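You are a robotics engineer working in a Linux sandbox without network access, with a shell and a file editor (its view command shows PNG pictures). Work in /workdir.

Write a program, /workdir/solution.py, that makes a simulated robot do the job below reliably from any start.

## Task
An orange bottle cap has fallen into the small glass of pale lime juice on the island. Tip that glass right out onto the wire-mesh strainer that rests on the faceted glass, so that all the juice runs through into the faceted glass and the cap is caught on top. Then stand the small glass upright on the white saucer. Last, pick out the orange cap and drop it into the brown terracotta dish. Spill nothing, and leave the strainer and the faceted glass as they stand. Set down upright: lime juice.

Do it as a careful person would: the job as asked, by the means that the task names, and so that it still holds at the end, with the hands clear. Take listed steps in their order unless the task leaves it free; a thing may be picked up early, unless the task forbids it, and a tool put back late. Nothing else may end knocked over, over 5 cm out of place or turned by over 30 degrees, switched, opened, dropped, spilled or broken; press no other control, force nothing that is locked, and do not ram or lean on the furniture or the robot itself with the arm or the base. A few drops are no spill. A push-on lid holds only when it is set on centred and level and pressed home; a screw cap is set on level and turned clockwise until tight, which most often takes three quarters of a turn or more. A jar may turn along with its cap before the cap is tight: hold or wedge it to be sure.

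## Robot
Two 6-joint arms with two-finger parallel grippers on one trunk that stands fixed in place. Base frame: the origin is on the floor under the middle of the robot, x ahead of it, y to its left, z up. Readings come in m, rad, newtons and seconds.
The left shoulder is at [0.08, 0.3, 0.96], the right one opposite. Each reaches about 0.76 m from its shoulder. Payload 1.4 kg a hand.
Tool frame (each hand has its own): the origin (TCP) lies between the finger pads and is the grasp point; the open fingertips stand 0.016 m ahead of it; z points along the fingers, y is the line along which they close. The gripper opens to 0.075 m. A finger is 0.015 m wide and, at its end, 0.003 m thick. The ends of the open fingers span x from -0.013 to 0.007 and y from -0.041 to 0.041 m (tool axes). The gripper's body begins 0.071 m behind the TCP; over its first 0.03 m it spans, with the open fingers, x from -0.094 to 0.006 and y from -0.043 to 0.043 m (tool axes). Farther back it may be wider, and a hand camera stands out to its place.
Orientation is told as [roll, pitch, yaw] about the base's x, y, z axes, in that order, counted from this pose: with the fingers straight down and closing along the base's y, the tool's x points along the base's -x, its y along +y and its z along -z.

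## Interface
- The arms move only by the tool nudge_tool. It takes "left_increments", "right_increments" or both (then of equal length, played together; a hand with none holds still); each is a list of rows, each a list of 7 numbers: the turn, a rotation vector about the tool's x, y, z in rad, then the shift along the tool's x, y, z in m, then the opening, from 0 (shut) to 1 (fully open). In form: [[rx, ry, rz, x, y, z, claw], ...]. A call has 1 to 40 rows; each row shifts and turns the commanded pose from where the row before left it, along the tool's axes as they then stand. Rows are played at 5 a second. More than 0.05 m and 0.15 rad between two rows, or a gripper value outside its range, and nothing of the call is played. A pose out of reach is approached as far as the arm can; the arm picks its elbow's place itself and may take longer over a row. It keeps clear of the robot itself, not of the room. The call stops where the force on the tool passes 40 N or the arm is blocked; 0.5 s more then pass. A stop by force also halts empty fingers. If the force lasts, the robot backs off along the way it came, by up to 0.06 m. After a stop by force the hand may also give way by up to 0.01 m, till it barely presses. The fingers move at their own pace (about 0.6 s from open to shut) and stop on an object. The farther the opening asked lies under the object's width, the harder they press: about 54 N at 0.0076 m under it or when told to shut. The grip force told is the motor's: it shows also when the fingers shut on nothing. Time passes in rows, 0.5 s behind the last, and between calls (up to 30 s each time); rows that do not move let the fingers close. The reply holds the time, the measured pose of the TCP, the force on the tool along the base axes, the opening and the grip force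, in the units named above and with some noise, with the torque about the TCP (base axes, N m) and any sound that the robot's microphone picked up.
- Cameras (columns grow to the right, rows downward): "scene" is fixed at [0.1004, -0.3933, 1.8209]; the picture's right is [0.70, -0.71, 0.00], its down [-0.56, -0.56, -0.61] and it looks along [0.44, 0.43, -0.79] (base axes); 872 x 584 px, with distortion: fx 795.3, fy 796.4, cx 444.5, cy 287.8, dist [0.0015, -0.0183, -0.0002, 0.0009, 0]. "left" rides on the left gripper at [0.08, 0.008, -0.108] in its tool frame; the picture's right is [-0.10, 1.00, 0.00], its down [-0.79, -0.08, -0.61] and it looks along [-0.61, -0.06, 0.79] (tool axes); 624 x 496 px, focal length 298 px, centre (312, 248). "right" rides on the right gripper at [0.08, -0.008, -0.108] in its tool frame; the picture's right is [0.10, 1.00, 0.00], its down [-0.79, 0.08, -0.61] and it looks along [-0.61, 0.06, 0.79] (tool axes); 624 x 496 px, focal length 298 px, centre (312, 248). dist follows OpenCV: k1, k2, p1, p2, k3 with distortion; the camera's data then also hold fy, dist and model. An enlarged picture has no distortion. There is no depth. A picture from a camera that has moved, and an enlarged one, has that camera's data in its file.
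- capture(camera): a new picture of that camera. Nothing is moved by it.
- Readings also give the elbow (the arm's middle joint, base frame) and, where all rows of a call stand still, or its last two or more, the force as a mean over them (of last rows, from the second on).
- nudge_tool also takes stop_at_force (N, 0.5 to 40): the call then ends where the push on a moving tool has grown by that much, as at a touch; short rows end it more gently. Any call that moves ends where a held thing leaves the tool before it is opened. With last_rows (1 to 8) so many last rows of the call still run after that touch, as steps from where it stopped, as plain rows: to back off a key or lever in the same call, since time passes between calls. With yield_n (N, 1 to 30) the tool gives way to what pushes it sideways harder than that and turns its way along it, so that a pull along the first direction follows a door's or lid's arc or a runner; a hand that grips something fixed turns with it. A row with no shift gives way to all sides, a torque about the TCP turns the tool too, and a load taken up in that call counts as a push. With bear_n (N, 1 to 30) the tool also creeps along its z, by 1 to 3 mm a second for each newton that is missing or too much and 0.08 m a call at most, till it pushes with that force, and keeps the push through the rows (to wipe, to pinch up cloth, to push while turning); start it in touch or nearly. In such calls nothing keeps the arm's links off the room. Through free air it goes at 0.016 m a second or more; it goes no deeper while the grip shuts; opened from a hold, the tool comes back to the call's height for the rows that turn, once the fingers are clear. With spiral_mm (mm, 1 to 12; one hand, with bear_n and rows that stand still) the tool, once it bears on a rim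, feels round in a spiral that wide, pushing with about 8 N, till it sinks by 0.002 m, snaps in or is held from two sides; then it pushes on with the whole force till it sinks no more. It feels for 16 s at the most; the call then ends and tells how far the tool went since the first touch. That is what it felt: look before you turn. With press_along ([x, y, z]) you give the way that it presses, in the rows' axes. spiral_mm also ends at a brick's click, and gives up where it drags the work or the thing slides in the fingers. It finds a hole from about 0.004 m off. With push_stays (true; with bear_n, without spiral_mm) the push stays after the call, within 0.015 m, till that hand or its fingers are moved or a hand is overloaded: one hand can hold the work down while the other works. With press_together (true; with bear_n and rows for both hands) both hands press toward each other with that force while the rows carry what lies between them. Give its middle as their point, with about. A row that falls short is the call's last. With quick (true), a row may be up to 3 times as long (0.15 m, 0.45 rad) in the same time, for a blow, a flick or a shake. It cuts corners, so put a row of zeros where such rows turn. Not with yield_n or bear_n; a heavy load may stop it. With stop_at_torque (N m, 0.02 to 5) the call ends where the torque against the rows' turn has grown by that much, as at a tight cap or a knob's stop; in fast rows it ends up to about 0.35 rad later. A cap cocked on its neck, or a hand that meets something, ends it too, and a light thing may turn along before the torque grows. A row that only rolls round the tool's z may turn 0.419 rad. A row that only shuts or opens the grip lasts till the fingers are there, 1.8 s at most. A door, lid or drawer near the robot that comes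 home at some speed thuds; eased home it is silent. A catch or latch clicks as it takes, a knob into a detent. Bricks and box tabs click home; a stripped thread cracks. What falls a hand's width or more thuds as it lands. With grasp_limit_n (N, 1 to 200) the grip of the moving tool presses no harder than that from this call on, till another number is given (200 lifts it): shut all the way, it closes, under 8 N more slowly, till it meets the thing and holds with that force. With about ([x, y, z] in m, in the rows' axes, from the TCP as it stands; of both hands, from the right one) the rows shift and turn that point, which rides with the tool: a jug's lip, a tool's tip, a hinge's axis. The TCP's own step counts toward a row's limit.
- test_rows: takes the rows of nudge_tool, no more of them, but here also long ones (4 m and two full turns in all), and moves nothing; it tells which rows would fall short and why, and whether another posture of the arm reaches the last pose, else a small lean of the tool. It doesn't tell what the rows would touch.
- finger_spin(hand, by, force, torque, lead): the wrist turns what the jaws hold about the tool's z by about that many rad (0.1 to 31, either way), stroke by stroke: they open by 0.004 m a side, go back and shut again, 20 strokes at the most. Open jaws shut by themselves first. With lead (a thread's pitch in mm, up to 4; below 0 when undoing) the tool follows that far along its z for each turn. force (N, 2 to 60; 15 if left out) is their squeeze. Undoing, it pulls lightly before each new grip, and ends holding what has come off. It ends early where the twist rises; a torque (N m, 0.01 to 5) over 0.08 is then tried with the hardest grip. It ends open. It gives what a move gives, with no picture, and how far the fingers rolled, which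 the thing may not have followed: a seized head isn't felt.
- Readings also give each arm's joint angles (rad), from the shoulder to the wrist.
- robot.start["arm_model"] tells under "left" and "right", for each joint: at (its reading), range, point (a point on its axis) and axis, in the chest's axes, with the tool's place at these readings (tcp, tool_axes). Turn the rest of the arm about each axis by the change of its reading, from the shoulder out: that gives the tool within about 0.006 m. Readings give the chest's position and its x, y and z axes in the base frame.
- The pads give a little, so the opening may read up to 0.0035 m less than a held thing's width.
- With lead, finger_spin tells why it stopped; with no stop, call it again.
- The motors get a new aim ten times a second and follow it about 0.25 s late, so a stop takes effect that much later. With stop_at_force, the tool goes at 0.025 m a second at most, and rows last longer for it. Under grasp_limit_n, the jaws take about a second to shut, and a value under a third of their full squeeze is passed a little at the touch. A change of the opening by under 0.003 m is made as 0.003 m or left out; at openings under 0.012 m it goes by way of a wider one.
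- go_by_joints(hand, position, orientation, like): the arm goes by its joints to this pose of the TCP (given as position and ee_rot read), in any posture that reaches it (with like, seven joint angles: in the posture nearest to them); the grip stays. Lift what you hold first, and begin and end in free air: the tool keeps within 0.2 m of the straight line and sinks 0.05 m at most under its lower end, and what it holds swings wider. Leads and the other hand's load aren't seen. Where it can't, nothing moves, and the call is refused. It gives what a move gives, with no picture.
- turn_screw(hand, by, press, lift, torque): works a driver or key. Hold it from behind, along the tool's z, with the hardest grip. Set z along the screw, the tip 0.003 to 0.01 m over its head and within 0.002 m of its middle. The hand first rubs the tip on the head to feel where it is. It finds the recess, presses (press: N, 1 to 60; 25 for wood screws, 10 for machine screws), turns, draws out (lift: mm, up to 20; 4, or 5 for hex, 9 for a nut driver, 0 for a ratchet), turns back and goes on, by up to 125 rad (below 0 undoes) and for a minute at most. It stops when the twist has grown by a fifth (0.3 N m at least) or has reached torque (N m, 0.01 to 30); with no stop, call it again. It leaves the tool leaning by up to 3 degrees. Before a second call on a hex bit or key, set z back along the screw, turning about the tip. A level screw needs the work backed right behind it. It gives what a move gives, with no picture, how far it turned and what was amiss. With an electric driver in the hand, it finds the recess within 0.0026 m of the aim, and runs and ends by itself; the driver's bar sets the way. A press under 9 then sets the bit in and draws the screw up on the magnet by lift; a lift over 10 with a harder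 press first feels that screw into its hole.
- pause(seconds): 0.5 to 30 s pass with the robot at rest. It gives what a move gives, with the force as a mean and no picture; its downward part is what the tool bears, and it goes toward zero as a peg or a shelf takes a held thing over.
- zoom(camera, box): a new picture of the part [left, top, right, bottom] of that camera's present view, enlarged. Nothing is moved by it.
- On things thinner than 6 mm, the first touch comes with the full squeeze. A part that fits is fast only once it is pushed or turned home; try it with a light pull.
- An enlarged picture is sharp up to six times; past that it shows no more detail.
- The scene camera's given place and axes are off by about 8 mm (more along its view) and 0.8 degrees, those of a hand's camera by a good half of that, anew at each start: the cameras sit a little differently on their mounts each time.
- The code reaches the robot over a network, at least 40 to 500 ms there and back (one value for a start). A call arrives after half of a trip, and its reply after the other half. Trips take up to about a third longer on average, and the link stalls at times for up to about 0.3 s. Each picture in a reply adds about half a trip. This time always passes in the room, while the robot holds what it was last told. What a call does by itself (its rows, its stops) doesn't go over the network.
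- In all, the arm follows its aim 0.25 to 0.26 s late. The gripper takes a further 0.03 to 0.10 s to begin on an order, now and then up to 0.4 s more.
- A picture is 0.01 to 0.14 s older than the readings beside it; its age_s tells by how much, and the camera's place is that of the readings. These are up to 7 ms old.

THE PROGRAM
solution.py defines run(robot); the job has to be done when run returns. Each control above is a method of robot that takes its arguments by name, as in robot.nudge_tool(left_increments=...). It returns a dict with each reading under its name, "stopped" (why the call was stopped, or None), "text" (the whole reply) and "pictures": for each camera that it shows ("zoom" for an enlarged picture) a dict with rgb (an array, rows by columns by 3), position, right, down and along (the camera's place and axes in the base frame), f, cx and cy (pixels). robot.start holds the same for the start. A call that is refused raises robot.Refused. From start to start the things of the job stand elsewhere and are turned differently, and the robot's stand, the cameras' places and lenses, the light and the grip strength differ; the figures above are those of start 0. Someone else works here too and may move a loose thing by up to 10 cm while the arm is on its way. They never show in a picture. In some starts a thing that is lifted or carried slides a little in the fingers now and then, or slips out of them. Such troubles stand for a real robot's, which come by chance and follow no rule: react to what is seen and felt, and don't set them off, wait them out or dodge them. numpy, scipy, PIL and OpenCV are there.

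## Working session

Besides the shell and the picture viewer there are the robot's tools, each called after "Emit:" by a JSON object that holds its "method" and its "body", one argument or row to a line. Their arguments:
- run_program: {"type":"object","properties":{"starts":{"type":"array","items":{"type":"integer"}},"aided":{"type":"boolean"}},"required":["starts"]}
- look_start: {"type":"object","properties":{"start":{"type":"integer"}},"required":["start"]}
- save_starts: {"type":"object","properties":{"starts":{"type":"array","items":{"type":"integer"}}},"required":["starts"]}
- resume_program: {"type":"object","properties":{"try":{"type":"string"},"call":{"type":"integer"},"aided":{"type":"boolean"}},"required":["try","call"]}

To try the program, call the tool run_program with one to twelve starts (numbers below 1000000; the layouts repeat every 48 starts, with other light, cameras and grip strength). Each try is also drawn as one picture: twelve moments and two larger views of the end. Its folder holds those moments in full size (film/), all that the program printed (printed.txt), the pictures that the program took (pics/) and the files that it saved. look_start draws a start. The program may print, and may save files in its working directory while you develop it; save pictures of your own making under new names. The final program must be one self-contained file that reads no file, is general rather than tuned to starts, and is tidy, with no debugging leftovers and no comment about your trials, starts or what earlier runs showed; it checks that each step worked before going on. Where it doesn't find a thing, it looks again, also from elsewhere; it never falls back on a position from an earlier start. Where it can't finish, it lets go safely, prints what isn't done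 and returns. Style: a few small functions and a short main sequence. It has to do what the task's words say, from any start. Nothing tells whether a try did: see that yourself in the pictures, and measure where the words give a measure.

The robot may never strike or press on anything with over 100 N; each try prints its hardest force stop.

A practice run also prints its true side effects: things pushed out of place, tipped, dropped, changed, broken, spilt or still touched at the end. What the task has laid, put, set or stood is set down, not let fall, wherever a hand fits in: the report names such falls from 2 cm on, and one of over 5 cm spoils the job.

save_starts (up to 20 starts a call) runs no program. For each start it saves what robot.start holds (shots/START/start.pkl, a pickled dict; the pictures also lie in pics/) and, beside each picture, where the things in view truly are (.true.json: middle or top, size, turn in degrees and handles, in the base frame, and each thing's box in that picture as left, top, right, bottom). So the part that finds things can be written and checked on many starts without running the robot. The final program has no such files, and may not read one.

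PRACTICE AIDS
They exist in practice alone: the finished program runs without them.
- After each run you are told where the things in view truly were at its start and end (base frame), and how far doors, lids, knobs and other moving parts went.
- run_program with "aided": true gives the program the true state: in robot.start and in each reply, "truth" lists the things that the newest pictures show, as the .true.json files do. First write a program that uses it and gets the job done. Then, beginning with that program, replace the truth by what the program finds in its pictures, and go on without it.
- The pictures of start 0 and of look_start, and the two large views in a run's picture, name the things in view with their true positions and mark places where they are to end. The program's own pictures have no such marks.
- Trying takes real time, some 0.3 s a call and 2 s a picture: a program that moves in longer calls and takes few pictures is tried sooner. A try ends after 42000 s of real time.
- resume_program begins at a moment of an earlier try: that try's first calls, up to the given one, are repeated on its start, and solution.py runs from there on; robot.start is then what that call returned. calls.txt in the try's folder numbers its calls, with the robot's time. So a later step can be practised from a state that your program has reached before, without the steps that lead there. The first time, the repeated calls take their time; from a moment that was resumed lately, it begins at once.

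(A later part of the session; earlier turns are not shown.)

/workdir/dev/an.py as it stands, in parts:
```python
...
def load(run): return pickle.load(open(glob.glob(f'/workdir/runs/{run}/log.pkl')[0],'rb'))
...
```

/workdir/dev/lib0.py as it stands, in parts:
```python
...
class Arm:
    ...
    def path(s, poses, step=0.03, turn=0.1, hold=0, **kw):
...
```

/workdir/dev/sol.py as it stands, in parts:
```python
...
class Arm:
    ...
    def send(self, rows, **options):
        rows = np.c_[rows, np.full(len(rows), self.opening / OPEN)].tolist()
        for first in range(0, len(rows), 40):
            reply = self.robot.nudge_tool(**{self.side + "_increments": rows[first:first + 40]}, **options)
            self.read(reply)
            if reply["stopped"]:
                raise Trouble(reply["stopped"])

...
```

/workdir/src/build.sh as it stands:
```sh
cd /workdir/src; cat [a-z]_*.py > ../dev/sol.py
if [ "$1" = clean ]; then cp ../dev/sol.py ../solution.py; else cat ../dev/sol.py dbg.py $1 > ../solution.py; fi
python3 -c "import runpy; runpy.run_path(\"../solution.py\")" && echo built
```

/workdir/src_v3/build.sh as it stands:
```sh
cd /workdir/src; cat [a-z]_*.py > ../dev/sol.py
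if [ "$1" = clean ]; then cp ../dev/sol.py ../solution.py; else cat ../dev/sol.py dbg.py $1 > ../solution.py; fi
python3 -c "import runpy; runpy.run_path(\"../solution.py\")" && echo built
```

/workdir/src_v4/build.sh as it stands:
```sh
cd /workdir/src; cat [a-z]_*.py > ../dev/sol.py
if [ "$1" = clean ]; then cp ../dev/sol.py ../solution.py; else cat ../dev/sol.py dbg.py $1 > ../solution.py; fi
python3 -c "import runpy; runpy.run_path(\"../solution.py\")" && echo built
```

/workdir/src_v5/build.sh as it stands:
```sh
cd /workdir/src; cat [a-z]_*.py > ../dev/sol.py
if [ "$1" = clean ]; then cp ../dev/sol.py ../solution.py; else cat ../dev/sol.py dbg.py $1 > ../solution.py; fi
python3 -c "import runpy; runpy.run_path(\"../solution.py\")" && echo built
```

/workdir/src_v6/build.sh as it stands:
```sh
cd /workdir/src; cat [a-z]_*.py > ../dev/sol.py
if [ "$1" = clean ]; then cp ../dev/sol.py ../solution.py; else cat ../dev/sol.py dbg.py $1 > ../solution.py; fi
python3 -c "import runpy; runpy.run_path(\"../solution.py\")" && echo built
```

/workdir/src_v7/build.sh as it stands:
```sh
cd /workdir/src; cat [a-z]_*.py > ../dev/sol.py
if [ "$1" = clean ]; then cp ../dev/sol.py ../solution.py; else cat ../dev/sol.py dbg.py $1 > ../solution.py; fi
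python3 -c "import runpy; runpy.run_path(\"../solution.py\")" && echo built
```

View /workdir/dev/ends_053.png

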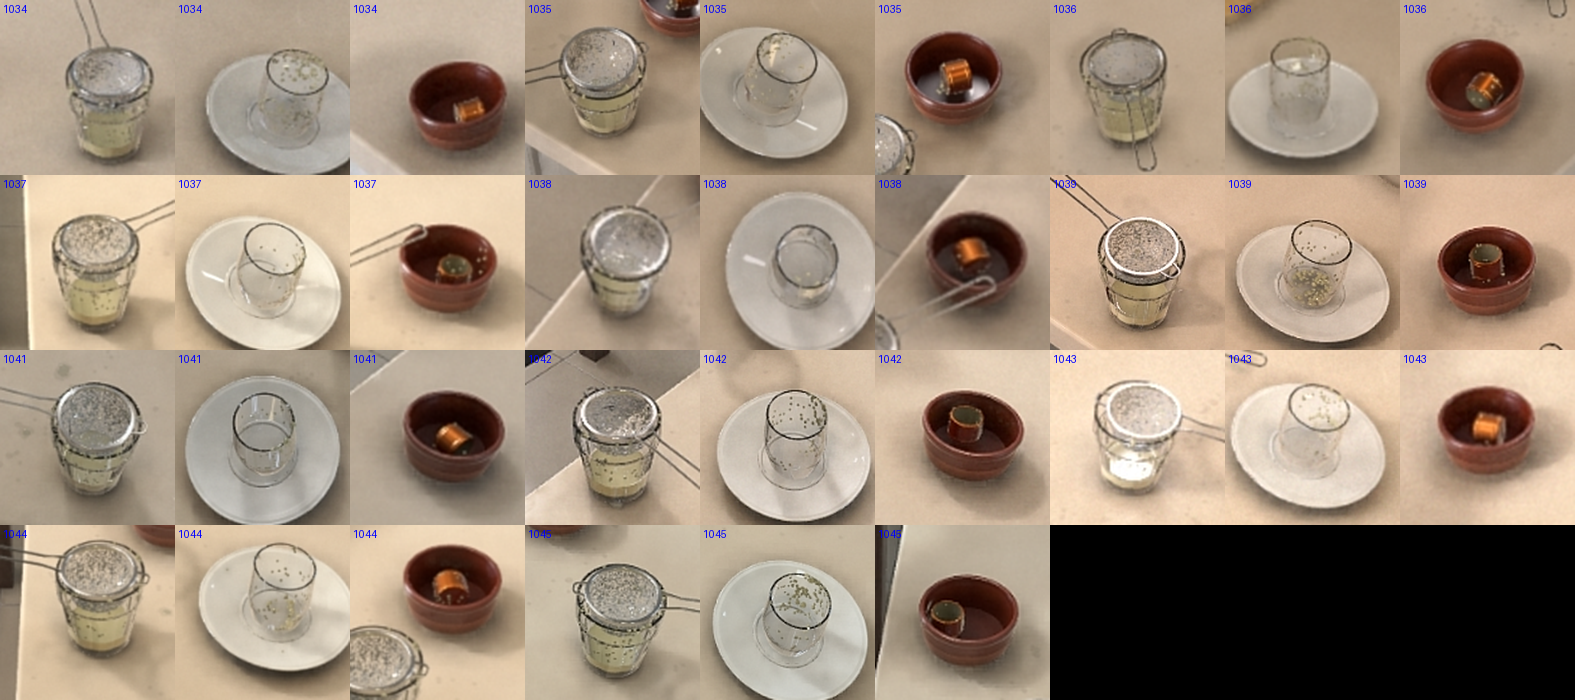

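View /workdir/runs/053_start1043/film.png

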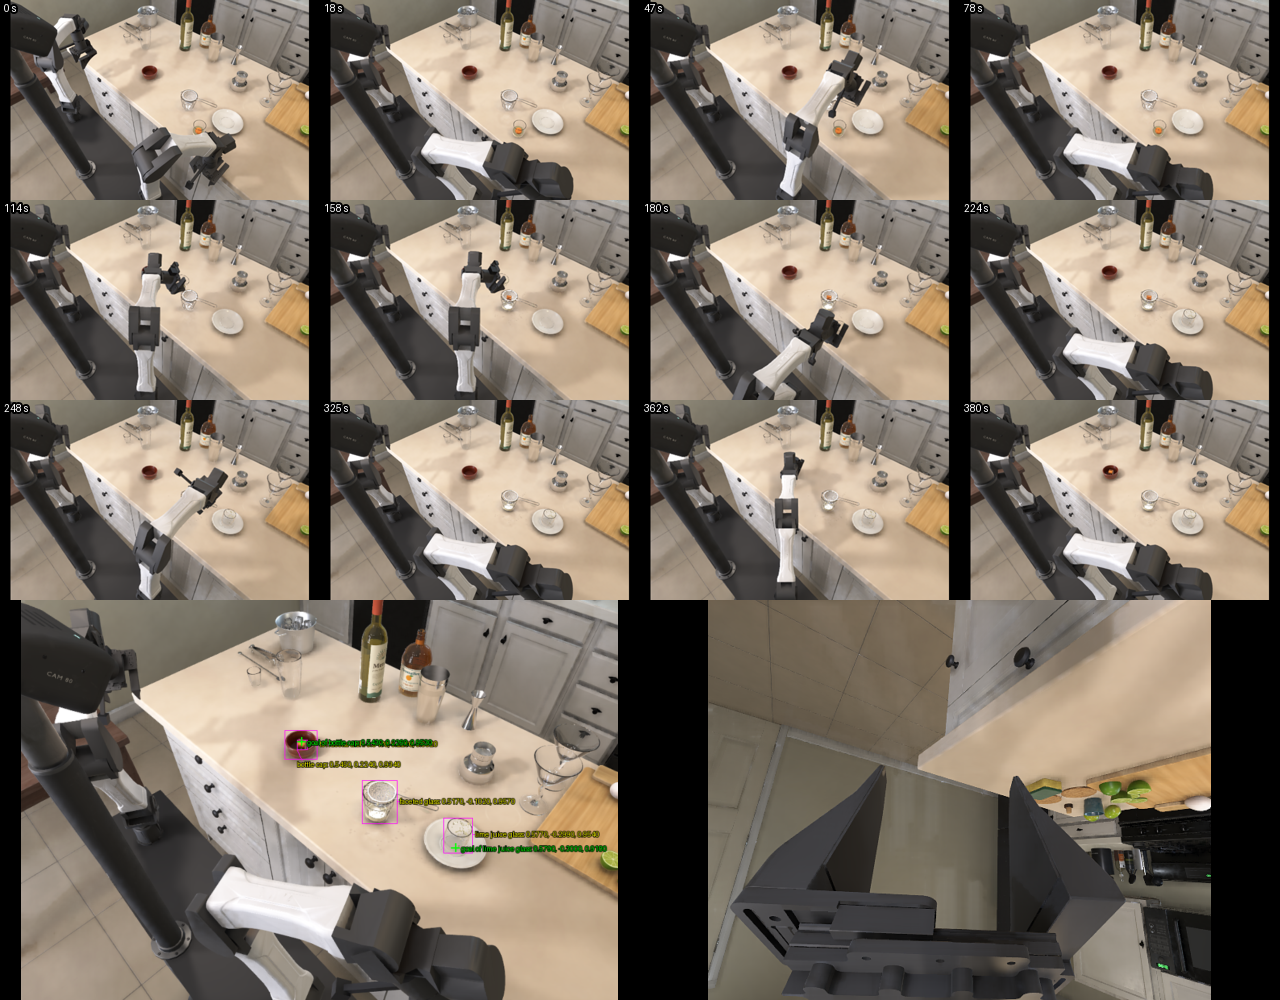

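```bash
cd /workdir/runs; python - <<'E'
from PIL import Image,ImageDraw
import glob,os
a=sorted(glob.glob('053_start1039/pics/*_zoom.png')); b=sorted(glob.glob('053_start1043/pics/*_zoom.png'))
print(len(a),len(b))
sel=a[7:11]+b[-12:]
W,H=390,280
im=Image.new('RGB',(4*W,(len(sel)+3)//4*H))
for i,f in enumerate(sel):
    t=Image.open(f).convert('RGB').resize((W,H)); ImageDraw.Draw(t).text((3,3),f[9:13]+' '+os.path.basename(f),fill='blue'); im.paste(t,(i%4*W,i//4*H))
im.save('/workdir/dev/m1043.png')
E
cd ../src; sh build.sh
```

```text
22 23
built
```

View /workdir/dev/m1043.png

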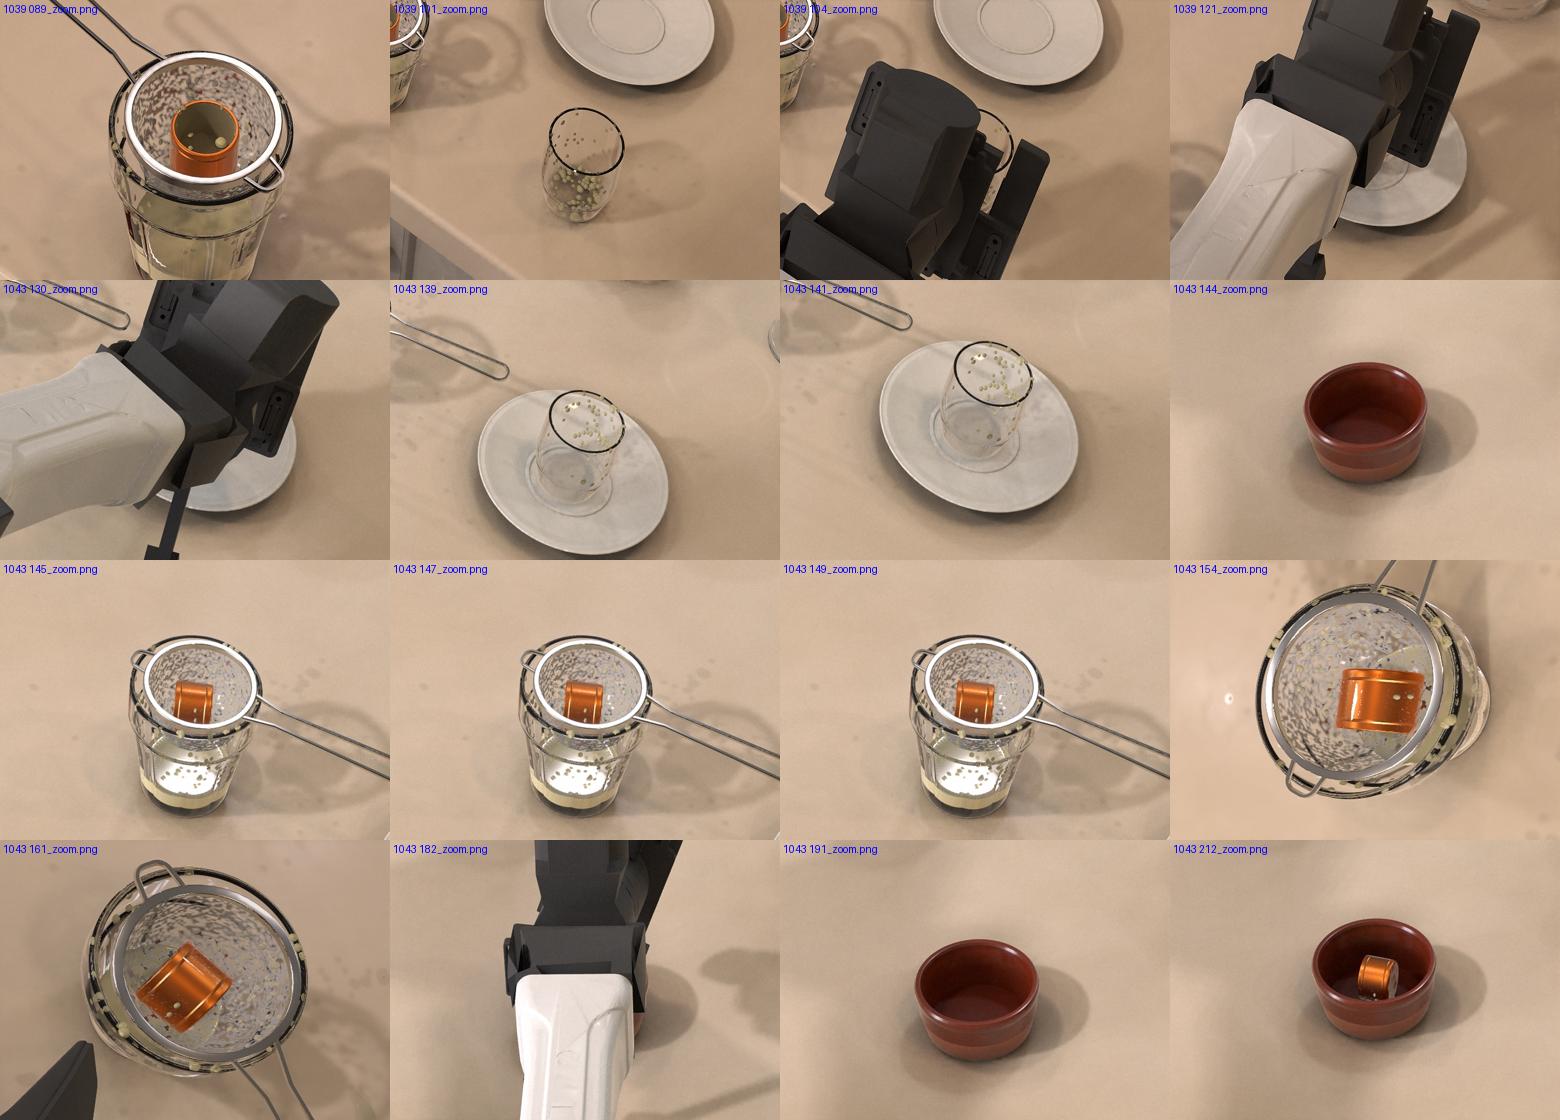

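Emit:
{"method": "run_program", "body": {
  "starts": [1043],
  "aided": true
}}

```text
start 1043: the program ran to its end; ended at 381 s after 186 calls; force stops 0; side effects: none; picture: runs/057_start1043/film.png
truly, at the start (base frame, m): lime juice glass middle [0.43, -0.24, 0.948], turned -88.0 degrees; faceted glass middle [0.517, -0.099, 0.957], turned 166.0 degrees; salt saucer top [0.579, -0.3, 0.918], turned 118.0 degrees; bottle cap middle [0.43, -0.24, 0.93], turned -88.0 degrees; terracotta dish middle [0.536, 0.227, 0.932], turned 43.0 degrees; saucer middle [0.579, -0.3, 0.922], turned 118.0 degrees; tea strainer middle [0.531, -0.145, 1.004], turned 106.0 degrees; right island unit drawer middle [0.609, -0.615, 0.775], slid to 0.0 (shut 0.0, open 0.475); top left island unit drawer middle [0.574, 0.544, 0.775], slid to 0.0 (shut 0.0, open 0.475); right middle island unit door middle [0.398, -0.185, 0.505], turned to 0.0 degrees (shut 0.0, open 108.0)
truly, at the end (base frame, m): lime juice glass middle [0.577, -0.3, 0.954], turned -77.0 degrees; faceted glass middle [0.517, -0.099, 0.957], turned 166.0 degrees; salt saucer top [0.579, -0.3, 0.918], turned 118.0 degrees; bottle cap middle [0.553, 0.233, 0.934], turned -141.0 degrees; terracotta dish middle [0.541, 0.225, 0.932], turned 44.0 degrees
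truly, parts that move: right island unit drawer slides from 0 (shut) to 475 (open) mm: 0 at the start, 0 to 0 on the way, 0 at the end; top left island unit drawer slides from 0 (shut) to 475 (open) mm: 0 at the start, 0 to 0 on the way, 0 at the end; right middle island unit door turns from 0 (shut) to 108 (open) degrees: 0 at the start, 0 to 0 on the way, 0 at the end
```

```bash
cd /workdir; cp solution_053.py solution.py; r=$(ls runs | tail -1); grep -v -E "search|plan_pinch" runs/$r/dbg.txt | cut -c1-260 | tail -32; cd dev; python - $r <<'E'
from an import *
L=load(sys.argv[1]); last={}
for e in L:
    for n in ('faceted glass','terracotta dish','tea strainer'):
        if n in e['truth']:
            t=e['truth'][n]; s=(tuple(t['centre']),t['yaw'])
            if last.get(n)!=s: print(e['n'],e['stack'],n,s)
            last[n]=s
print([e['truth']['lime juice glass'] for e in L if 'lime juice glass' in e['truth']][-1])
E
```

```text
[19 41s] adjust (11, 2.1, 0.59)
[21 47s] adjust (13, 2.5, 0.81)
[21 47s] adjust (13, 2.5, 0.81)
[24 54s] adjust (14, 2.5, 0.82)
[24 54s] adjust (14, 2.5, 0.82)
[27 59s] adjust (16, 2.7, 0.92)
[27 59s] adjust (16, 2.7, 0.92)
[27 59s] adjust (16, 3.1, 0.9)
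[27 59s] adjust (17, 3.1, 0.84)
[27 59s] calibrate ('right', '[   4.2    9.6   -5.2 -120.4   39.2   14.3    3.    -5.2    0.    -2.5    7.2    2.6   -0.1   -1.9    2.    33.7   -5.3    1.4    1.    11.4   -9.1]', '0.9073 edge 0.088 1 hdl -74')
[30 68s] pour_rank 0
[30 68s] pour_rank 0
[30 68s] pour_rank 0
[37 76s] still_there glass False
[52 102s] take_glass (10, 0.0587)
[63 120s] still_there strainer True
[66 124s] gauge_hold 9 32 2 (was 10 33) fit [-4.  2.] 40 true [-5. -0.] 40
[82 173s] strain_juice None
[89 184s] set_down None
[94 190s] put_aside None
[97 196s] still_there glass True
[108 210s] take_glass (31, 0.058)
[114 218s] still_there saucer True
[119 226s] set_down None
[126 232s] stand_on_saucer None
[130 232s] spot_cap dish [-3.3 -2.4 77. ]
[132 232s] spot_cap strainer [-2.8 -3.7 77. ]
[142 256s] measure_cap at [-3.4  2.3 77.2] axis 134 el 1 true [-3.  3. 78.] axis 135 tilt 90
[155 286s] take_cap 0.023
[162 297s] still_there dish False
[183 380s] release_cap None
[186 380s] spot_cap dish [ 44.1 340.6  21.5]
1 ['_run_module_as_main', '_run_code', 'play'] faceted glass ((0.517, -0.099, 0.957), 166.0)
1 ['_run_module_as_main', '_run_code', 'play'] terracotta dish ((0.536, 0.227, 0.932), 43.0)
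1 ['_run_module_as_main', '_run_code', 'play'] tea strainer ((0.531, -0.145, 1.004), 106.0)
72 ['strain_juice', 'tip_out', 'follow', 'play'] tea strainer ((0.531, -0.146, 1.004), 106.0)
77 ['attempt', 'strain_juice', 'tip_out', 'play'] tea strainer ((0.531, -0.147, 1.004), 106.0)
149 ['take_cap', 'lower', 'follow', 'play'] faceted glass ((0.518, -0.099, 0.958), 166.0)
149 ['take_cap', 'lower', 'follow', 'play'] tea strainer ((0.532, -0.147, 1.006), 105.0)
151 ['take_cap', 'lower', 'settle', 'play'] faceted glass ((0.519, -0.099, 0.958), 166.0)
151 ['take_cap', 'lower', 'settle', 'play'] tea strainer ((0.534, -0.146, 1.007), 105.0)
152 ['move_cap', 'take_cap', 'lower', 'play'] faceted glass ((0.517, -0.099, 0.957), 166.0)
152 ['move_cap', 'take_cap', 'lower', 'play'] tea strainer ((0.531, -0.146, 1.006), 105.0)
153 ['attempt', 'move_cap', 'take_cap', 'grip'] tea strainer ((0.53, -0.146, 1.004), 101.0)
154 ['attempt', 'move_cap', 'take_cap', 'play'] tea strainer ((0.53, -0.146, 1.004), 100.0)
177 ['attempt', 'move_cap', 'release_cap', 'grip'] terracotta dish ((0.541, 0.225, 0.932), 44.0)
{'name': 'lime juice glass', 'centre': [0.577, -0.3, 0.954], 'size': [0.059, 0.058, 0.072], 'yaw': -77.0, 'tilt': 0, 'foot_top_z': [0.918, 0.99]}
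```

```bash
cd /workdir/src; sh build.sh clean; cmp ../solution.py ../runs/053_start1034/solution.py && echo identical
```

```text
built
identical
```

Emit:
{"method": "run_program", "body": {
  "starts": [1046,1047,1048,1049,1050,1051,1052,1053,1054,1055,1056,1057],
  "aided": false
}}

```text
start 1046: the program ran to its end; ended at 503 s after 268 calls; force stops 0; side effects: none; picture: runs/058_start1046/film.png
truly, at the start (base frame, m): lime juice glass middle [0.527, -0.052, 0.957], turned -93.0 degrees; faceted glass middle [0.543, 0.248, 0.966], turned 177.0 degrees; salt saucer top [0.669, -0.182, 0.927], turned -114.0 degrees; terracotta dish middle [0.58, 0.391, 0.941], turned 170.0 degrees; tea strainer middle [0.565, 0.205, 1.012], turned 117.0 degrees; saucer middle [0.669, -0.182, 0.931], turned -114.0 degrees; right island unit drawer middle [0.676, -0.439, 0.784], slid to 0.0 (shut 0.0, open 0.475); left middle island unit door middle [0.513, 0.294, 0.513], turned to 0.0 degrees (shut 0.0, open 108.0)
truly, at the end (base frame, m): lime juice glass middle [0.667, -0.179, 0.963], turned -98.0 degrees; faceted glass middle [0.543, 0.248, 0.966], turned 177.0 degrees; salt saucer top [0.669, -0.182, 0.927], turned -114.0 degrees; bottle cap middle [0.56, 0.393, 0.943], turned -9.0 degrees; terracotta dish middle [0.58, 0.391, 0.941], turned 170.0 degrees
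truly, parts that move: right island unit drawer slides from 0 (shut) to 475 (open) mm: 0 at the start, 0 to 0 on the way, 0 at the end; left middle island unit door turns from 0 (shut) to 108 (open) degrees: 0 at the start, 0 to 0 on the way, 0 at the end; right middle island unit door turns from 0 (shut) to 108 (open) degrees: 0 at the start, 0 to 0 on the way, 0 at the end

start 1047: the program ran to its end; ended at 690 s after 347 calls; force stops 0; side effects: lime glass tipped; picture: runs/058_start1047/film.png
truly, at the start (base frame, m): lime juice glass middle [0.446, -0.241, 0.956], turned -87.0 degrees; faceted glass middle [0.531, -0.023, 0.965], turned 155.0 degrees; salt saucer top [0.629, -0.249, 0.926], turned -2.0 degrees; terracotta dish middle [0.481, 0.213, 0.94], turned -160.0 degrees; saucer middle [0.629, -0.249, 0.93], turned -2.0 degrees; right island unit drawer middle [0.632, -0.612, 0.783], slid to 0.0 (shut 0.0, open 0.475); top left island unit drawer middle [0.573, 0.547, 0.783], slid to 0.0 (shut 0.0, open 0.475); tea strainer middle [0.535, -0.071, 1.012], turned 95.0 degrees; right middle island unit door middle [0.412, -0.186, 0.513], turned to 0.0 degrees (shut 0.0, open 108.0)
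truly, at the end (base frame, m): lime juice glass middle [0.38, -0.382, 0.95], turned -41.0 degrees; faceted glass middle [0.531, -0.023, 0.965], turned 155.0 degrees; salt saucer top [0.629, -0.249, 0.926], turned -2.0 degrees; bottle cap middle [0.527, -0.021, 0.998], turned -163.0 degrees; terracotta dish middle [0.481, 0.213, 0.94], turned -160.0 degrees
truly, parts that move: right island unit drawer slides from 0 (shut) to 475 (open) mm: 0 at the start, 0 to 0 on the way, 0 at the end; top left island unit drawer slides from 0 (shut) to 475 (open) mm: 0 at the start, 0 to 0 on the way, 0 at the end; right middle island unit door turns from 0 (shut) to 108 (open) degrees: 0 at the start, 0 to 0 on the way, 0 at the end
Trouble: the glass is nowhere to be seen.
Trouble: the glass is nowhere to be seen.
Trouble: the glass is nowhere to be seen.
Trouble: the glass is nowhere to be seen.
Trouble: the glass cannot be taken in a suitable hold.
Trouble: the glass cannot be taken in a suitable hold.
Trouble: the glass cannot be taken in a suitable hold.
Trouble: the glass is nowhere to be seen.
Not done: stand the glass on the saucer; put the cap in the dish.

start 1048: the program ran to its end; ended at 267 s after 152 calls; force stops 0; side effects: none; picture: runs/058_start1048/film.png
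truly, at the start (base frame, m): lime juice glass middle [0.535, -0.131, 0.952], turned -94.0 degrees; faceted glass middle [0.576, 0.08, 0.961], turned -161.0 degrees; salt saucer top [0.663, -0.207, 0.922], turned 171.0 degrees; terracotta dish middle [0.523, 0.245, 0.935], turned 151.0 degrees; saucer middle [0.663, -0.207, 0.926], turned 171.0 degrees; tea strainer middle [0.612, 0.048, 1.007], turned 138.0 degrees; right island unit drawer middle [0.675, -0.522, 0.779], slid to 0.0 (shut 0.0, open 0.475)
truly, at the end (base frame, m): lime juice glass middle [0.663, -0.208, 0.958], turned -95.0 degrees; faceted glass middle [0.576, 0.08, 0.961], turned -161.0 degrees; salt saucer top [0.663, -0.207, 0.922], turned 171.0 degrees; bottle cap middle [0.512, 0.235, 0.938], turned 48.0 degrees; terracotta dish middle [0.523, 0.245, 0.935], turned 151.0 degrees
truly, parts that move: right island unit drawer slides from 0 (shut) to 475 (open) mm: 0 at the start, 0 to 0 on the way, 0 at the end; right middle island unit door turns from 0 (shut) to 108 (open) degrees: 0 at the start, 0 to 0 on the way, 0 at the end; left middle island unit door turns from 0 (shut) to 108 (open) degrees: 0 at the start, 0 to 0 on the way, 0 at the end

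start 1049: the program ran to its end; ended at 344 s after 164 calls; force stops 0; side effects: none; picture: runs/058_start1049/film.png
truly, at the start (base frame, m): lime juice glass middle [0.542, -0.271, 0.962], turned -88.0 degrees; faceted glass middle [0.622, -0.045, 0.971], turned 11.0 degrees; salt saucer top [0.691, -0.364, 0.933], turned -19.0 degrees; bottle cap middle [0.542, -0.271, 0.944], turned -88.0 degrees; terracotta dish middle [0.627, 0.159, 0.946], turned -96.0 degrees; saucer middle [0.691, -0.364, 0.936], turned -19.0 degrees; tea strainer middle [0.59, -0.009, 1.018], turned -49.0 degrees; right middle island unit door middle [0.508, -0.217, 0.519], turned to 0.0 degrees (shut 0.0, open 108.0); top left island unit drawer middle [0.68, 0.514, 0.789], slid to 0.0 (shut 0.0, open 0.475)
truly, at the end (base frame, m): lime juice glass middle [0.691, -0.363, 0.969], turned -97.0 degrees; faceted glass middle [0.622, -0.045, 0.971], turned 11.0 degrees; bottle cap middle [0.619, 0.177, 0.951], turned 98.0 degrees; terracotta dish middle [0.627, 0.159, 0.946], turned -96.0 degrees
truly, parts that move: right middle island unit door turns from 0 (shut) to 108 (open) degrees: 0 at the start, 0 to 0 on the way, 0 at the end; top left island unit drawer slides from 0 (shut) to 475 (open) mm: 0 at the start, 0 to 0 on the way, 0 at the end

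start 1050: the program ran to its end; ended at 361 s after 188 calls; force stops 0; side effects: none; picture: runs/058_start1050/film.png
truly, at the start (base frame, m): lime juice glass middle [0.556, -0.183, 0.958], turned -90.0 degrees; faceted glass middle [0.525, 0.102, 0.967], turned -152.0 degrees; salt saucer top [0.699, -0.256, 0.928], turned 95.0 degrees; bottle cap middle [0.556, -0.183, 0.94], turned -90.0 degrees; terracotta dish middle [0.529, 0.3, 0.942], turned -168.0 degrees; saucer middle [0.699, -0.256, 0.932], turned 95.0 degrees; tea strainer middle [0.566, 0.076, 1.013], turned 148.0 degrees; right middle island unit door middle [0.525, -0.127, 0.514], turned to 0.0 degrees (shut 0.0, open 108.0); right island unit drawer middle [0.726, -0.562, 0.785], slid to 0.0 (shut 0.0, open 0.475)
truly, at the end (base frame, m): lime juice glass middle [0.7, -0.254, 0.964], turned -99.0 degrees; faceted glass middle [0.525, 0.102, 0.967], turned -152.0 degrees; salt saucer top [0.699, -0.256, 0.928], turned 95.0 degrees; bottle cap middle [0.512, 0.298, 0.94], turned 165.0 degrees; terracotta dish middle [0.529, 0.3, 0.942], turned -168.0 degrees
truly, parts that move: right middle island unit door turns from 0 (shut) to 108 (open) degrees: 0 at the start, 0 to 0 on the way, 0 at the end; right island unit drawer slides from 0 (shut) to 475 (open) mm: 0 at the start, 0 to 0 on the way, 0 at the end; top left island unit drawer slides from 0 (shut) to 475 (open) mm: 0 at the start, 0 to 0 on the way, 0 at the end

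start 1051: the program ran to its end; ended at 799 s after 408 calls; force stops 0; side effects: none; picture: runs/058_start1051/film.png
truly, at the start (base frame, m): lime juice glass middle [0.556, -0.198, 0.956], turned -89.0 degrees; faceted glass middle [0.68, 0.01, 0.965], turned 156.0 degrees; salt saucer top [0.713, -0.307, 0.926], turned -141.0 degrees; terracotta dish middle [0.534, 0.312, 0.939], turned 52.0 degrees; saucer middle [0.713, -0.307, 0.93], turned -141.0 degrees; tea strainer middle [0.685, -0.038, 1.011], turned 96.0 degrees; right middle island unit door middle [0.524, -0.143, 0.512], turned to 0.0 degrees (shut 0.0, open 108.0); right island unit drawer middle [0.73, -0.575, 0.783], slid to 0.0 (shut 0.0, open 0.475)
truly, at the end (base frame, m): lime juice glass middle [0.556, -0.198, 0.956], turned -89.0 degrees; faceted glass middle [0.68, 0.01, 0.965], turned 156.0 degrees; salt saucer top [0.713, -0.307, 0.926], turned -141.0 degrees; terracotta dish middle [0.534, 0.312, 0.939], turned 52.0 degrees
truly, parts that move: right middle island unit door turns from 0 (shut) to 108 (open) degrees: 0 at the start, 0 to 0 on the way, 0 at the end; right island unit drawer slides from 0 (shut) to 475 (open) mm: 0 at the start, 0 to 0 on the way, 0 at the end
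Trouble: the strainer is nowhere to be seen.
Trouble: the strainer is nowhere to be seen.
Trouble: the strainer is nowhere to be seen.
Trouble: the strainer is nowhere to be seen.
Trouble: the strainer is nowhere to be seen.
Trouble: the strainer is nowhere to be seen.
Trouble: the strainer is nowhere to be seen.
Trouble: the strainer is nowhere to be seen.
Not done: strain the juice; stand the glass on the saucer; put the cap in the dish.

start 1052: the program ran to its end; ended at 414 s after 230 calls; force stops 0; side effects: none; picture: runs/058_start1052/film.png
truly, at the start (base frame, m): lime juice glass middle [0.501, -0.258, 0.963], turned -128.0 degrees; faceted glass middle [0.65, -0.08, 0.972], turned -164.0 degrees; salt saucer top [0.555, -0.459, 0.933], turned -100.0 degrees; terracotta dish middle [0.811, 0.132, 0.947], turned 40.0 degrees; saucer middle [0.555, -0.459, 0.937], turned -100.0 degrees; right island unit drawer middle [0.398, -0.661, 0.79], slid to 0.0 (shut 0.0, open 0.475); sponge middle [0.344, -0.847, 0.944]; lime half middle [0.502, -0.783, 0.958], turned -48.0 degrees; lime half middle [0.549, -0.748, 0.958], turned -128.0 degrees
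truly, at the end (base frame, m): lime juice glass middle [0.558, -0.46, 0.969], turned -142.0 degrees; faceted glass middle [0.65, -0.08, 0.972], turned -164.0 degrees; salt saucer top [0.555, -0.459, 0.933], turned -100.0 degrees; bottle cap middle [0.804, 0.135, 0.949], turned -12.0 degrees; terracotta dish middle [0.811, 0.132, 0.947], turned 40.0 degrees; saucer middle [0.555, -0.459, 0.937], turned -100.0 degrees; sponge middle [0.344, -0.847, 0.944]; right island unit drawer middle [0.398, -0.661, 0.79], slid to 0.0 (shut 0.0, open 0.475); lime half middle [0.502, -0.783, 0.958], turned -48.0 degrees; lime half middle [0.549, -0.748, 0.958], turned -128.0 degrees
truly, parts that move: right island unit drawer slides from 0 (shut) to 475 (open) mm: 0 at the start, 0 to 0 on the way, 0 at the end; right middle island unit door turns from 0 (shut) to 108 (open) degrees: 0 at the start, 0 to 0 on the way, 0 at the end; top left island unit drawer slides from 0 (shut) to 475 (open) mm: 0 at the start, 0 to 0 on the way, 0 at the end

start 1053: the program ran to its end; ended at 269 s after 148 calls; force stops 0; side effects: none; picture: runs/058_start1053/film.png
truly, at the start (base frame, m): lime juice glass middle [0.446, -0.213, 0.947], turned -87.0 degrees; faceted glass middle [0.48, -0.033, 0.956], turned -29.0 degrees; salt saucer top [0.63, -0.259, 0.917], turned 170.0 degrees; terracotta dish middle [0.53, 0.253, 0.931], turned 22.0 degrees; saucer middle [0.63, -0.259, 0.921], turned 170.0 degrees; tea strainer middle [0.48, 0.016, 1.002], turned -89.0 degrees; right middle island unit door middle [0.412, -0.159, 0.503], turned to 0.0 degrees (shut 0.0, open 108.0); top left island unit drawer middle [0.571, 0.575, 0.774], slid to 0.0 (shut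 0.0, open 0.475); right island unit drawer middle [0.633, -0.583, 0.774], slid to 0.0 (shut 0.0, open 0.475)
truly, at the end (base frame, m): lime juice glass middle [0.632, -0.259, 0.953], turned -96.0 degrees; faceted glass middle [0.48, -0.033, 0.956], turned -29.0 degrees; salt saucer top [0.63, -0.259, 0.917], turned 170.0 degrees; bottle cap middle [0.536, 0.254, 0.933], turned 50.0 degrees; terracotta dish middle [0.53, 0.253, 0.931], turned 22.0 degrees
truly, parts that move: right middle island unit door turns from 0 (shut) to 108 (open) degrees: 0 at the start, 0 to 0 on the way, 0 at the end; top left island unit drawer slides from 0 (shut) to 475 (open) mm: 0 at the start, 0 to 0 on the way, 0 at the end; right island unit drawer slides from 0 (shut) to 475 (open) mm: 0 at the start, 0 to 0 on the way, 0 at the end

start 1054: the program ran to its end; ended at 538 s after 281 calls; force stops 0; side effects: none; picture: runs/058_start1054/film.png
truly, at the start (base frame, m): lime juice glass middle [0.62, -0.208, 0.954], turned -86.0 degrees; faceted glass middle [0.575, -0.027, 0.963], turned -104.0 degrees; salt saucer top [0.781, -0.248, 0.924], turned -155.0 degrees; bottle cap middle [0.62, -0.208, 0.935], turned -86.0 degrees; terracotta dish middle [0.645, 0.327, 0.937], turned 87.0 degrees; tea strainer middle [0.621, -0.014, 1.009], turned -164.0 degrees; saucer middle [0.781, -0.248, 0.928], turned -155.0 degrees; left middle island unit door middle [0.562, 0.132, 0.51], turned to 0.0 degrees (shut 0.0, open 108.0); right middle island unit door middle [0.584, -0.155, 0.51], turned to 0.0 degrees (shut 0.0, open 108.0); top left island unit drawer middle [0.727, 0.582, 0.78], slid to 0.0 (shut 0.0, open 0.475)
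truly, at the end (base frame, m): lime juice glass middle [0.772, -0.248, 0.96], turned -88.0 degrees; faceted glass middle [0.575, -0.027, 0.963], turned -104.0 degrees; bottle cap middle [0.624, 0.328, 0.94], turned 177.0 degrees; terracotta dish middle [0.645, 0.327, 0.937], turned 87.0 degrees
truly, parts that move: left middle island unit door turns from 0 (shut) to 108 (open) degrees: 0 at the start, 0 to 0 on the way, 0 at the end; right middle island unit door turns from 0 (shut) to 108 (open) degrees: 0 at the start, 0 to 0 on the way, 0 at the end; top left island unit drawer slides from 0 (shut) to 475 (open) mm: 0 at the start, 0 to 0 on the way, 0 at the end

start 1055: the program ran to its end; ended at 486 s after 236 calls; force stops 0; side effects: none; picture: runs/058_start1055/film.png
truly, at the start (base frame, m): lime juice glass middle [0.454, -0.272, 0.963], turned -96.0 degrees; faceted glass middle [0.524, -0.127, 0.972], turned -177.0 degrees; salt saucer top [0.601, -0.348, 0.933], turned 56.0 degrees; terracotta dish middle [0.545, 0.114, 0.947], turned 173.0 degrees; saucer middle [0.601, -0.348, 0.937], turned 56.0 degrees; tea strainer middle [0.55, -0.168, 1.018], turned 123.0 degrees
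truly, at the end (base frame, m): lime juice glass middle [0.599, -0.348, 0.969], turned -106.0 degrees; faceted glass middle [0.524, -0.127, 0.972], turned -177.0 degrees; salt saucer top [0.601, -0.348, 0.933], turned 56.0 degrees; bottle cap middle [0.55, 0.112, 0.949], turned 34.0 degrees; terracotta dish middle [0.545, 0.114, 0.947], turned 173.0 degrees
truly, parts that move: right middle island unit door turns from 0 (shut) to 108 (open) degrees: 0 at the start, 0 to 0 on the way, 0 at the end; top left island unit drawer slides from 0 (shut) to 475 (open) mm: 0 at the start, 0 to 0 on the way, 0 at the end
Trouble: stopped in row 7 (right hand): the held thing left the tool; the commanded pose is now the measured one.
Trouble: stopped in row 15 (right hand): the held thing left the tool; the commanded pose is now the measured one.
Trouble: the glass slid down in the fingers.

start 1056: the program ran to its end; ended at 348 s after 192 calls; force stops 0; side effects: none; picture: runs/058_start1056/film.png
truly, at the start (base frame, m): lime juice glass middle [0.565, -0.247, 0.948], turned -95.0 degrees; faceted glass middle [0.549, -0.052, 0.957], turned 80.0 degrees; salt saucer top [0.73, -0.183, 0.918], turned -148.0 degrees; bottle cap middle [0.565, -0.247, 0.93], turned -95.0 degrees; terracotta dish middle [0.611, 0.231, 0.932], turned 131.0 degrees; tea strainer middle [0.504, -0.069, 1.003], turned 20.0 degrees; saucer middle [0.73, -0.183, 0.922], turned -148.0 degrees; right middle island unit door middle [0.539, -0.188, 0.504], turned to 0.0 degrees (shut 0.0, open 108.0)
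truly, at the end (base frame, m): lime juice glass middle [0.73, -0.182, 0.954], turned -91.0 degrees; faceted glass middle [0.549, -0.052, 0.957], turned 80.0 degrees; bottle cap middle [0.616, 0.211, 0.93], turned 131.0 degrees; terracotta dish middle [0.612, 0.231, 0.932], turned 131.0 degrees
truly, parts that move: right middle island unit door turns from 0 (shut) to 108 (open) degrees: 0 at the start, 0 to 0 on the way, 0 at the end; top left island unit drawer slides from 0 (shut) to 475 (open) mm: 0 at the start, 0 to 0 on the way, 0 at the end
Trouble: the glass slid down in the fingers.

start 1057: the program ran to its end; ended at 303 s after 162 calls; force stops 0; side effects: none; picture: runs/058_start1057/film.png
truly, at the start (base frame, m): lime juice glass middle [0.538, -0.262, 0.955], turned -90.0 degrees; faceted glass middle [0.601, -0.04, 0.964], turned -68.0 degrees; salt saucer top [0.717, -0.362, 0.926], turned -86.0 degrees; bottle cap middle [0.538, -0.262, 0.937], turned -90.0 degrees; terracotta dish middle [0.645, 0.131, 0.939], turned -96.0 degrees; saucer middle [0.717, -0.362, 0.929], turned -86.0 degrees; tea strainer middle [0.631, -0.002, 1.011], turned -128.0 degrees; right middle island unit door middle [0.507, -0.205, 0.512], turned to 0.0 degrees (shut 0.0, open 108.0)
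truly, at the end (base frame, m): lime juice glass middle [0.718, -0.36, 0.962], turned -101.0 degrees; faceted glass middle [0.601, -0.04, 0.964], turned -68.0 degrees; bottle cap middle [0.634, 0.147, 0.937], turned 121.0 degrees; terracotta dish middle [0.645, 0.131, 0.939], turned -96.0 degrees; tea strainer middle [0.631, -0.001, 1.011], turned -129.0 degrees
truly, parts that move: right middle island unit door turns from 0 (shut) to 108 (open) degrees: 0 at the start, 0 to 0 on the way, 0 at the end; top left island unit drawer slides from 0 (shut) to 475 (open) mm: 0 at the start, 0 to 0 on the way, 0 at the end
```

```bash
cd /workdir/runs/058_start1051; ls pics | grep png | sed -n 4,40p | tr '\n' ' '; cat > /workdir/dev/mont.py <<'E'
import sys,os
from PIL import Image,ImageDraw
out,cols,W,H=sys.argv[1],*map(int,sys.argv[2:5]); sel=sys.argv[5:]
im=Image.new('RGB',(cols*W,(len(sel)+cols-1)//cols*H))
for i,f in enumerate(sel):
    t=Image.open(f).convert('RGB').resize((W,H),Image.LANCZOS); ImageDraw.Draw(t).text((3,3),os.path.basename(f),fill='blue'); im.paste(t,(i%cols*W,i//cols*H))
im.save('/workdir/dev/'+out)
E
python /workdir/dev/mont.py m1051.png 3 480 340 $(ls pics/*.png | sed -n 4,9p)
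```

```text
004_scene.png 005_zoom.png 006_scene.png 007_zoom.png 008_scene.png 009_zoom.png 010_scene.png 011_zoom.png 012_scene.png 016_right.png 020_right.png 024_right.png 027_right.png 031_right.png 034_right.png 039_scene.png 040_scene.png 041_zoom.png 047_right.png 048_zoom.png 049_zoom.png 052_right.png 053_zoom.png 054_zoom.png 055_zoom.png 058_right.png 063_right.png 064_zoom.png 065_zoom.png 068_right.png 069_zoom.png 070_zoom.png 075_right.png 078_right.png 080_right.png 081_zoom.png 082_zoom.png 
```

View /workdir/dev/m1051.png

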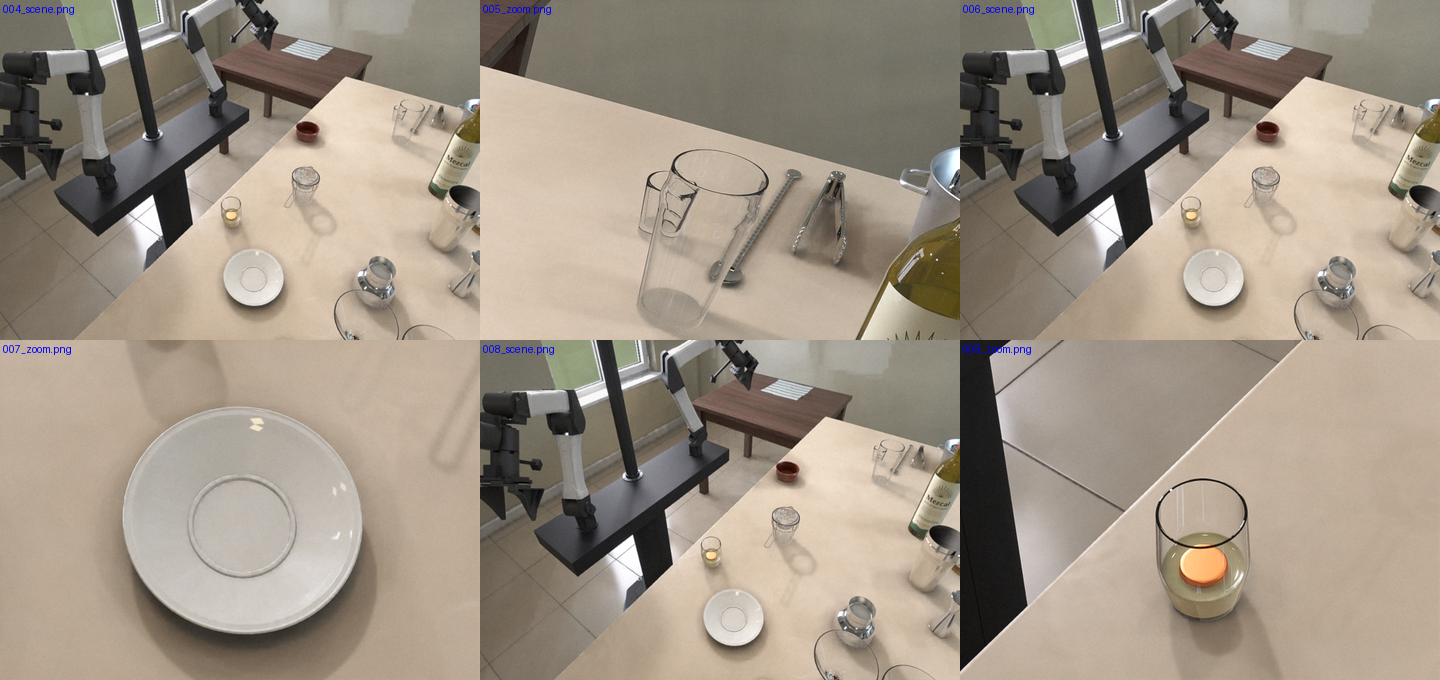

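```bash
cd /workdir/runs/058_start1047; ls pics | grep png | sed -n 19,42p | tr '\n' ' '; echo; sed -n 62,92p calls.txt | sed 's/nudge_tool/n/; s/ s / /' | tr '\n' ';'; echo; ls film | tr '\n' ' '; python /workdir/dev/mont.py m1047.png 3 480 330 $(ls pics/*.png | sed -n 26,31p)
```

```text
035_scene.png 039_scene.png 040_zoom.png 063_scene.png 064_zoom.png 066_right.png 067_zoom.png 071_scene.png 072_zoom.png 074_right.png 075_zoom.png 095_scene.png 096_zoom.png 097_scene.png 106_scene.png 107_zoom.png 110_scene.png 111_zoom.png 112_right.png 115_scene.png 116_zoom.png 117_zoom.png 123_right.png 125_right.png 
62 109.5 capture;63 109.7 zoom;64 113.9 n;65 116.9 n;66 119.7 n;67 122.5 n;68 125.1 n;69 127.3 n;70 129.5 n;71 131.7 n;72 135.3 pause;73 136.9 n;74 143.7 n;75 149.2 n;76 152.0 n;77 152.8 n;78 152.9 capture;79 153.1 zoom;80 153.3 capture;81 154.7 n;82 156.3 n;83 157.1 n;84 158.5 n;85 162.3 n;86 166.1 n;87 166.9 n;88 167.0 capture;89 167.5 zoom;90 171.9 n;91 172.7 n;92 172.8 capture;
00_0s.png 01_30s.png 02_98s.png 03_149s.png 04_199s.png 05_302s.png 06_392s.png 07_465s.png 08_474s.png 09_543s.png 10_616s.png 11_690s.png 
```

View /workdir/dev/m1047.png

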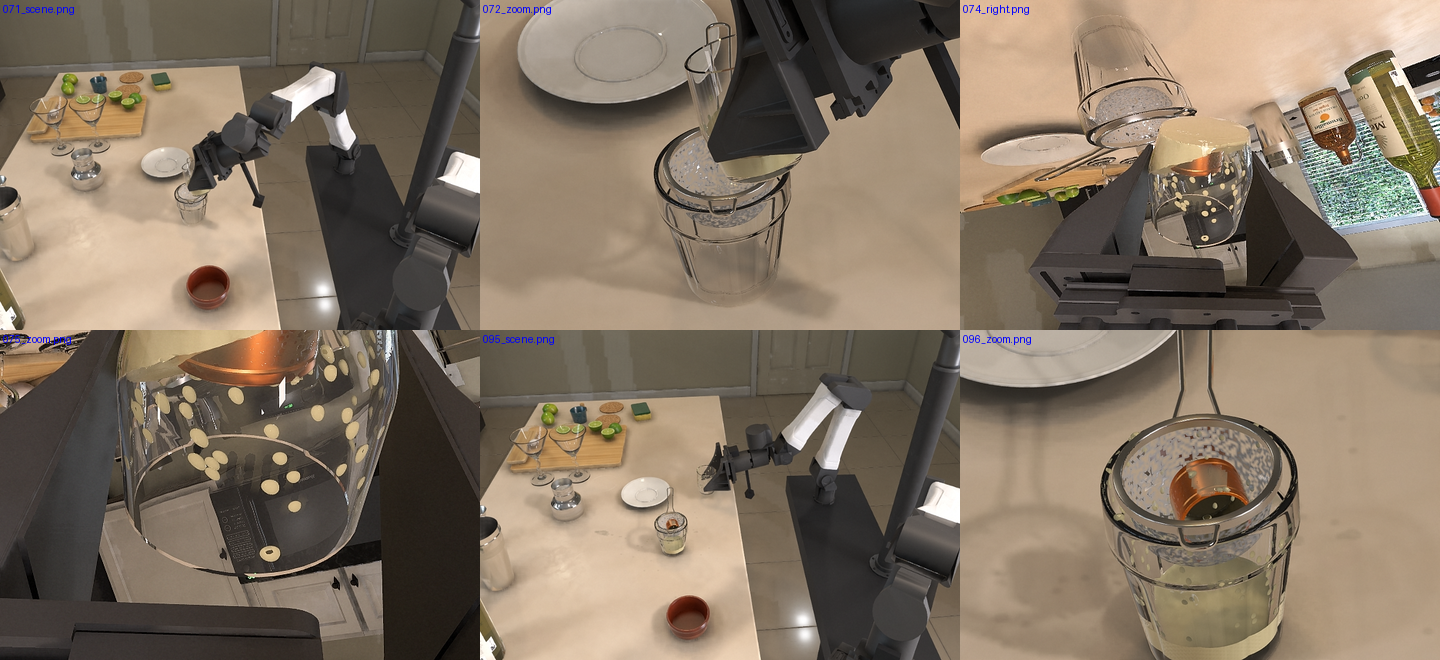

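```bash
cd /workdir/runs/058_start1047/pics; python /workdir/dev/mont.py m1047b.png 3 480 330 106_scene.png 107_zoom.png 110_scene.png 111_zoom.png 112_right.png 115_scene.png; sed -n 92,100p ../calls.txt | tr '\n' ';'
```

```text
92 172.8 s capture;93 173.0 s zoom;94 173.2 s capture;95 177.1 s nudge_tool;96 177.8 s nudge_tool;97 177.9 s capture;98 178.4 s zoom;99 178.6 s zoom;100 186.0 s nudge_tool;
```

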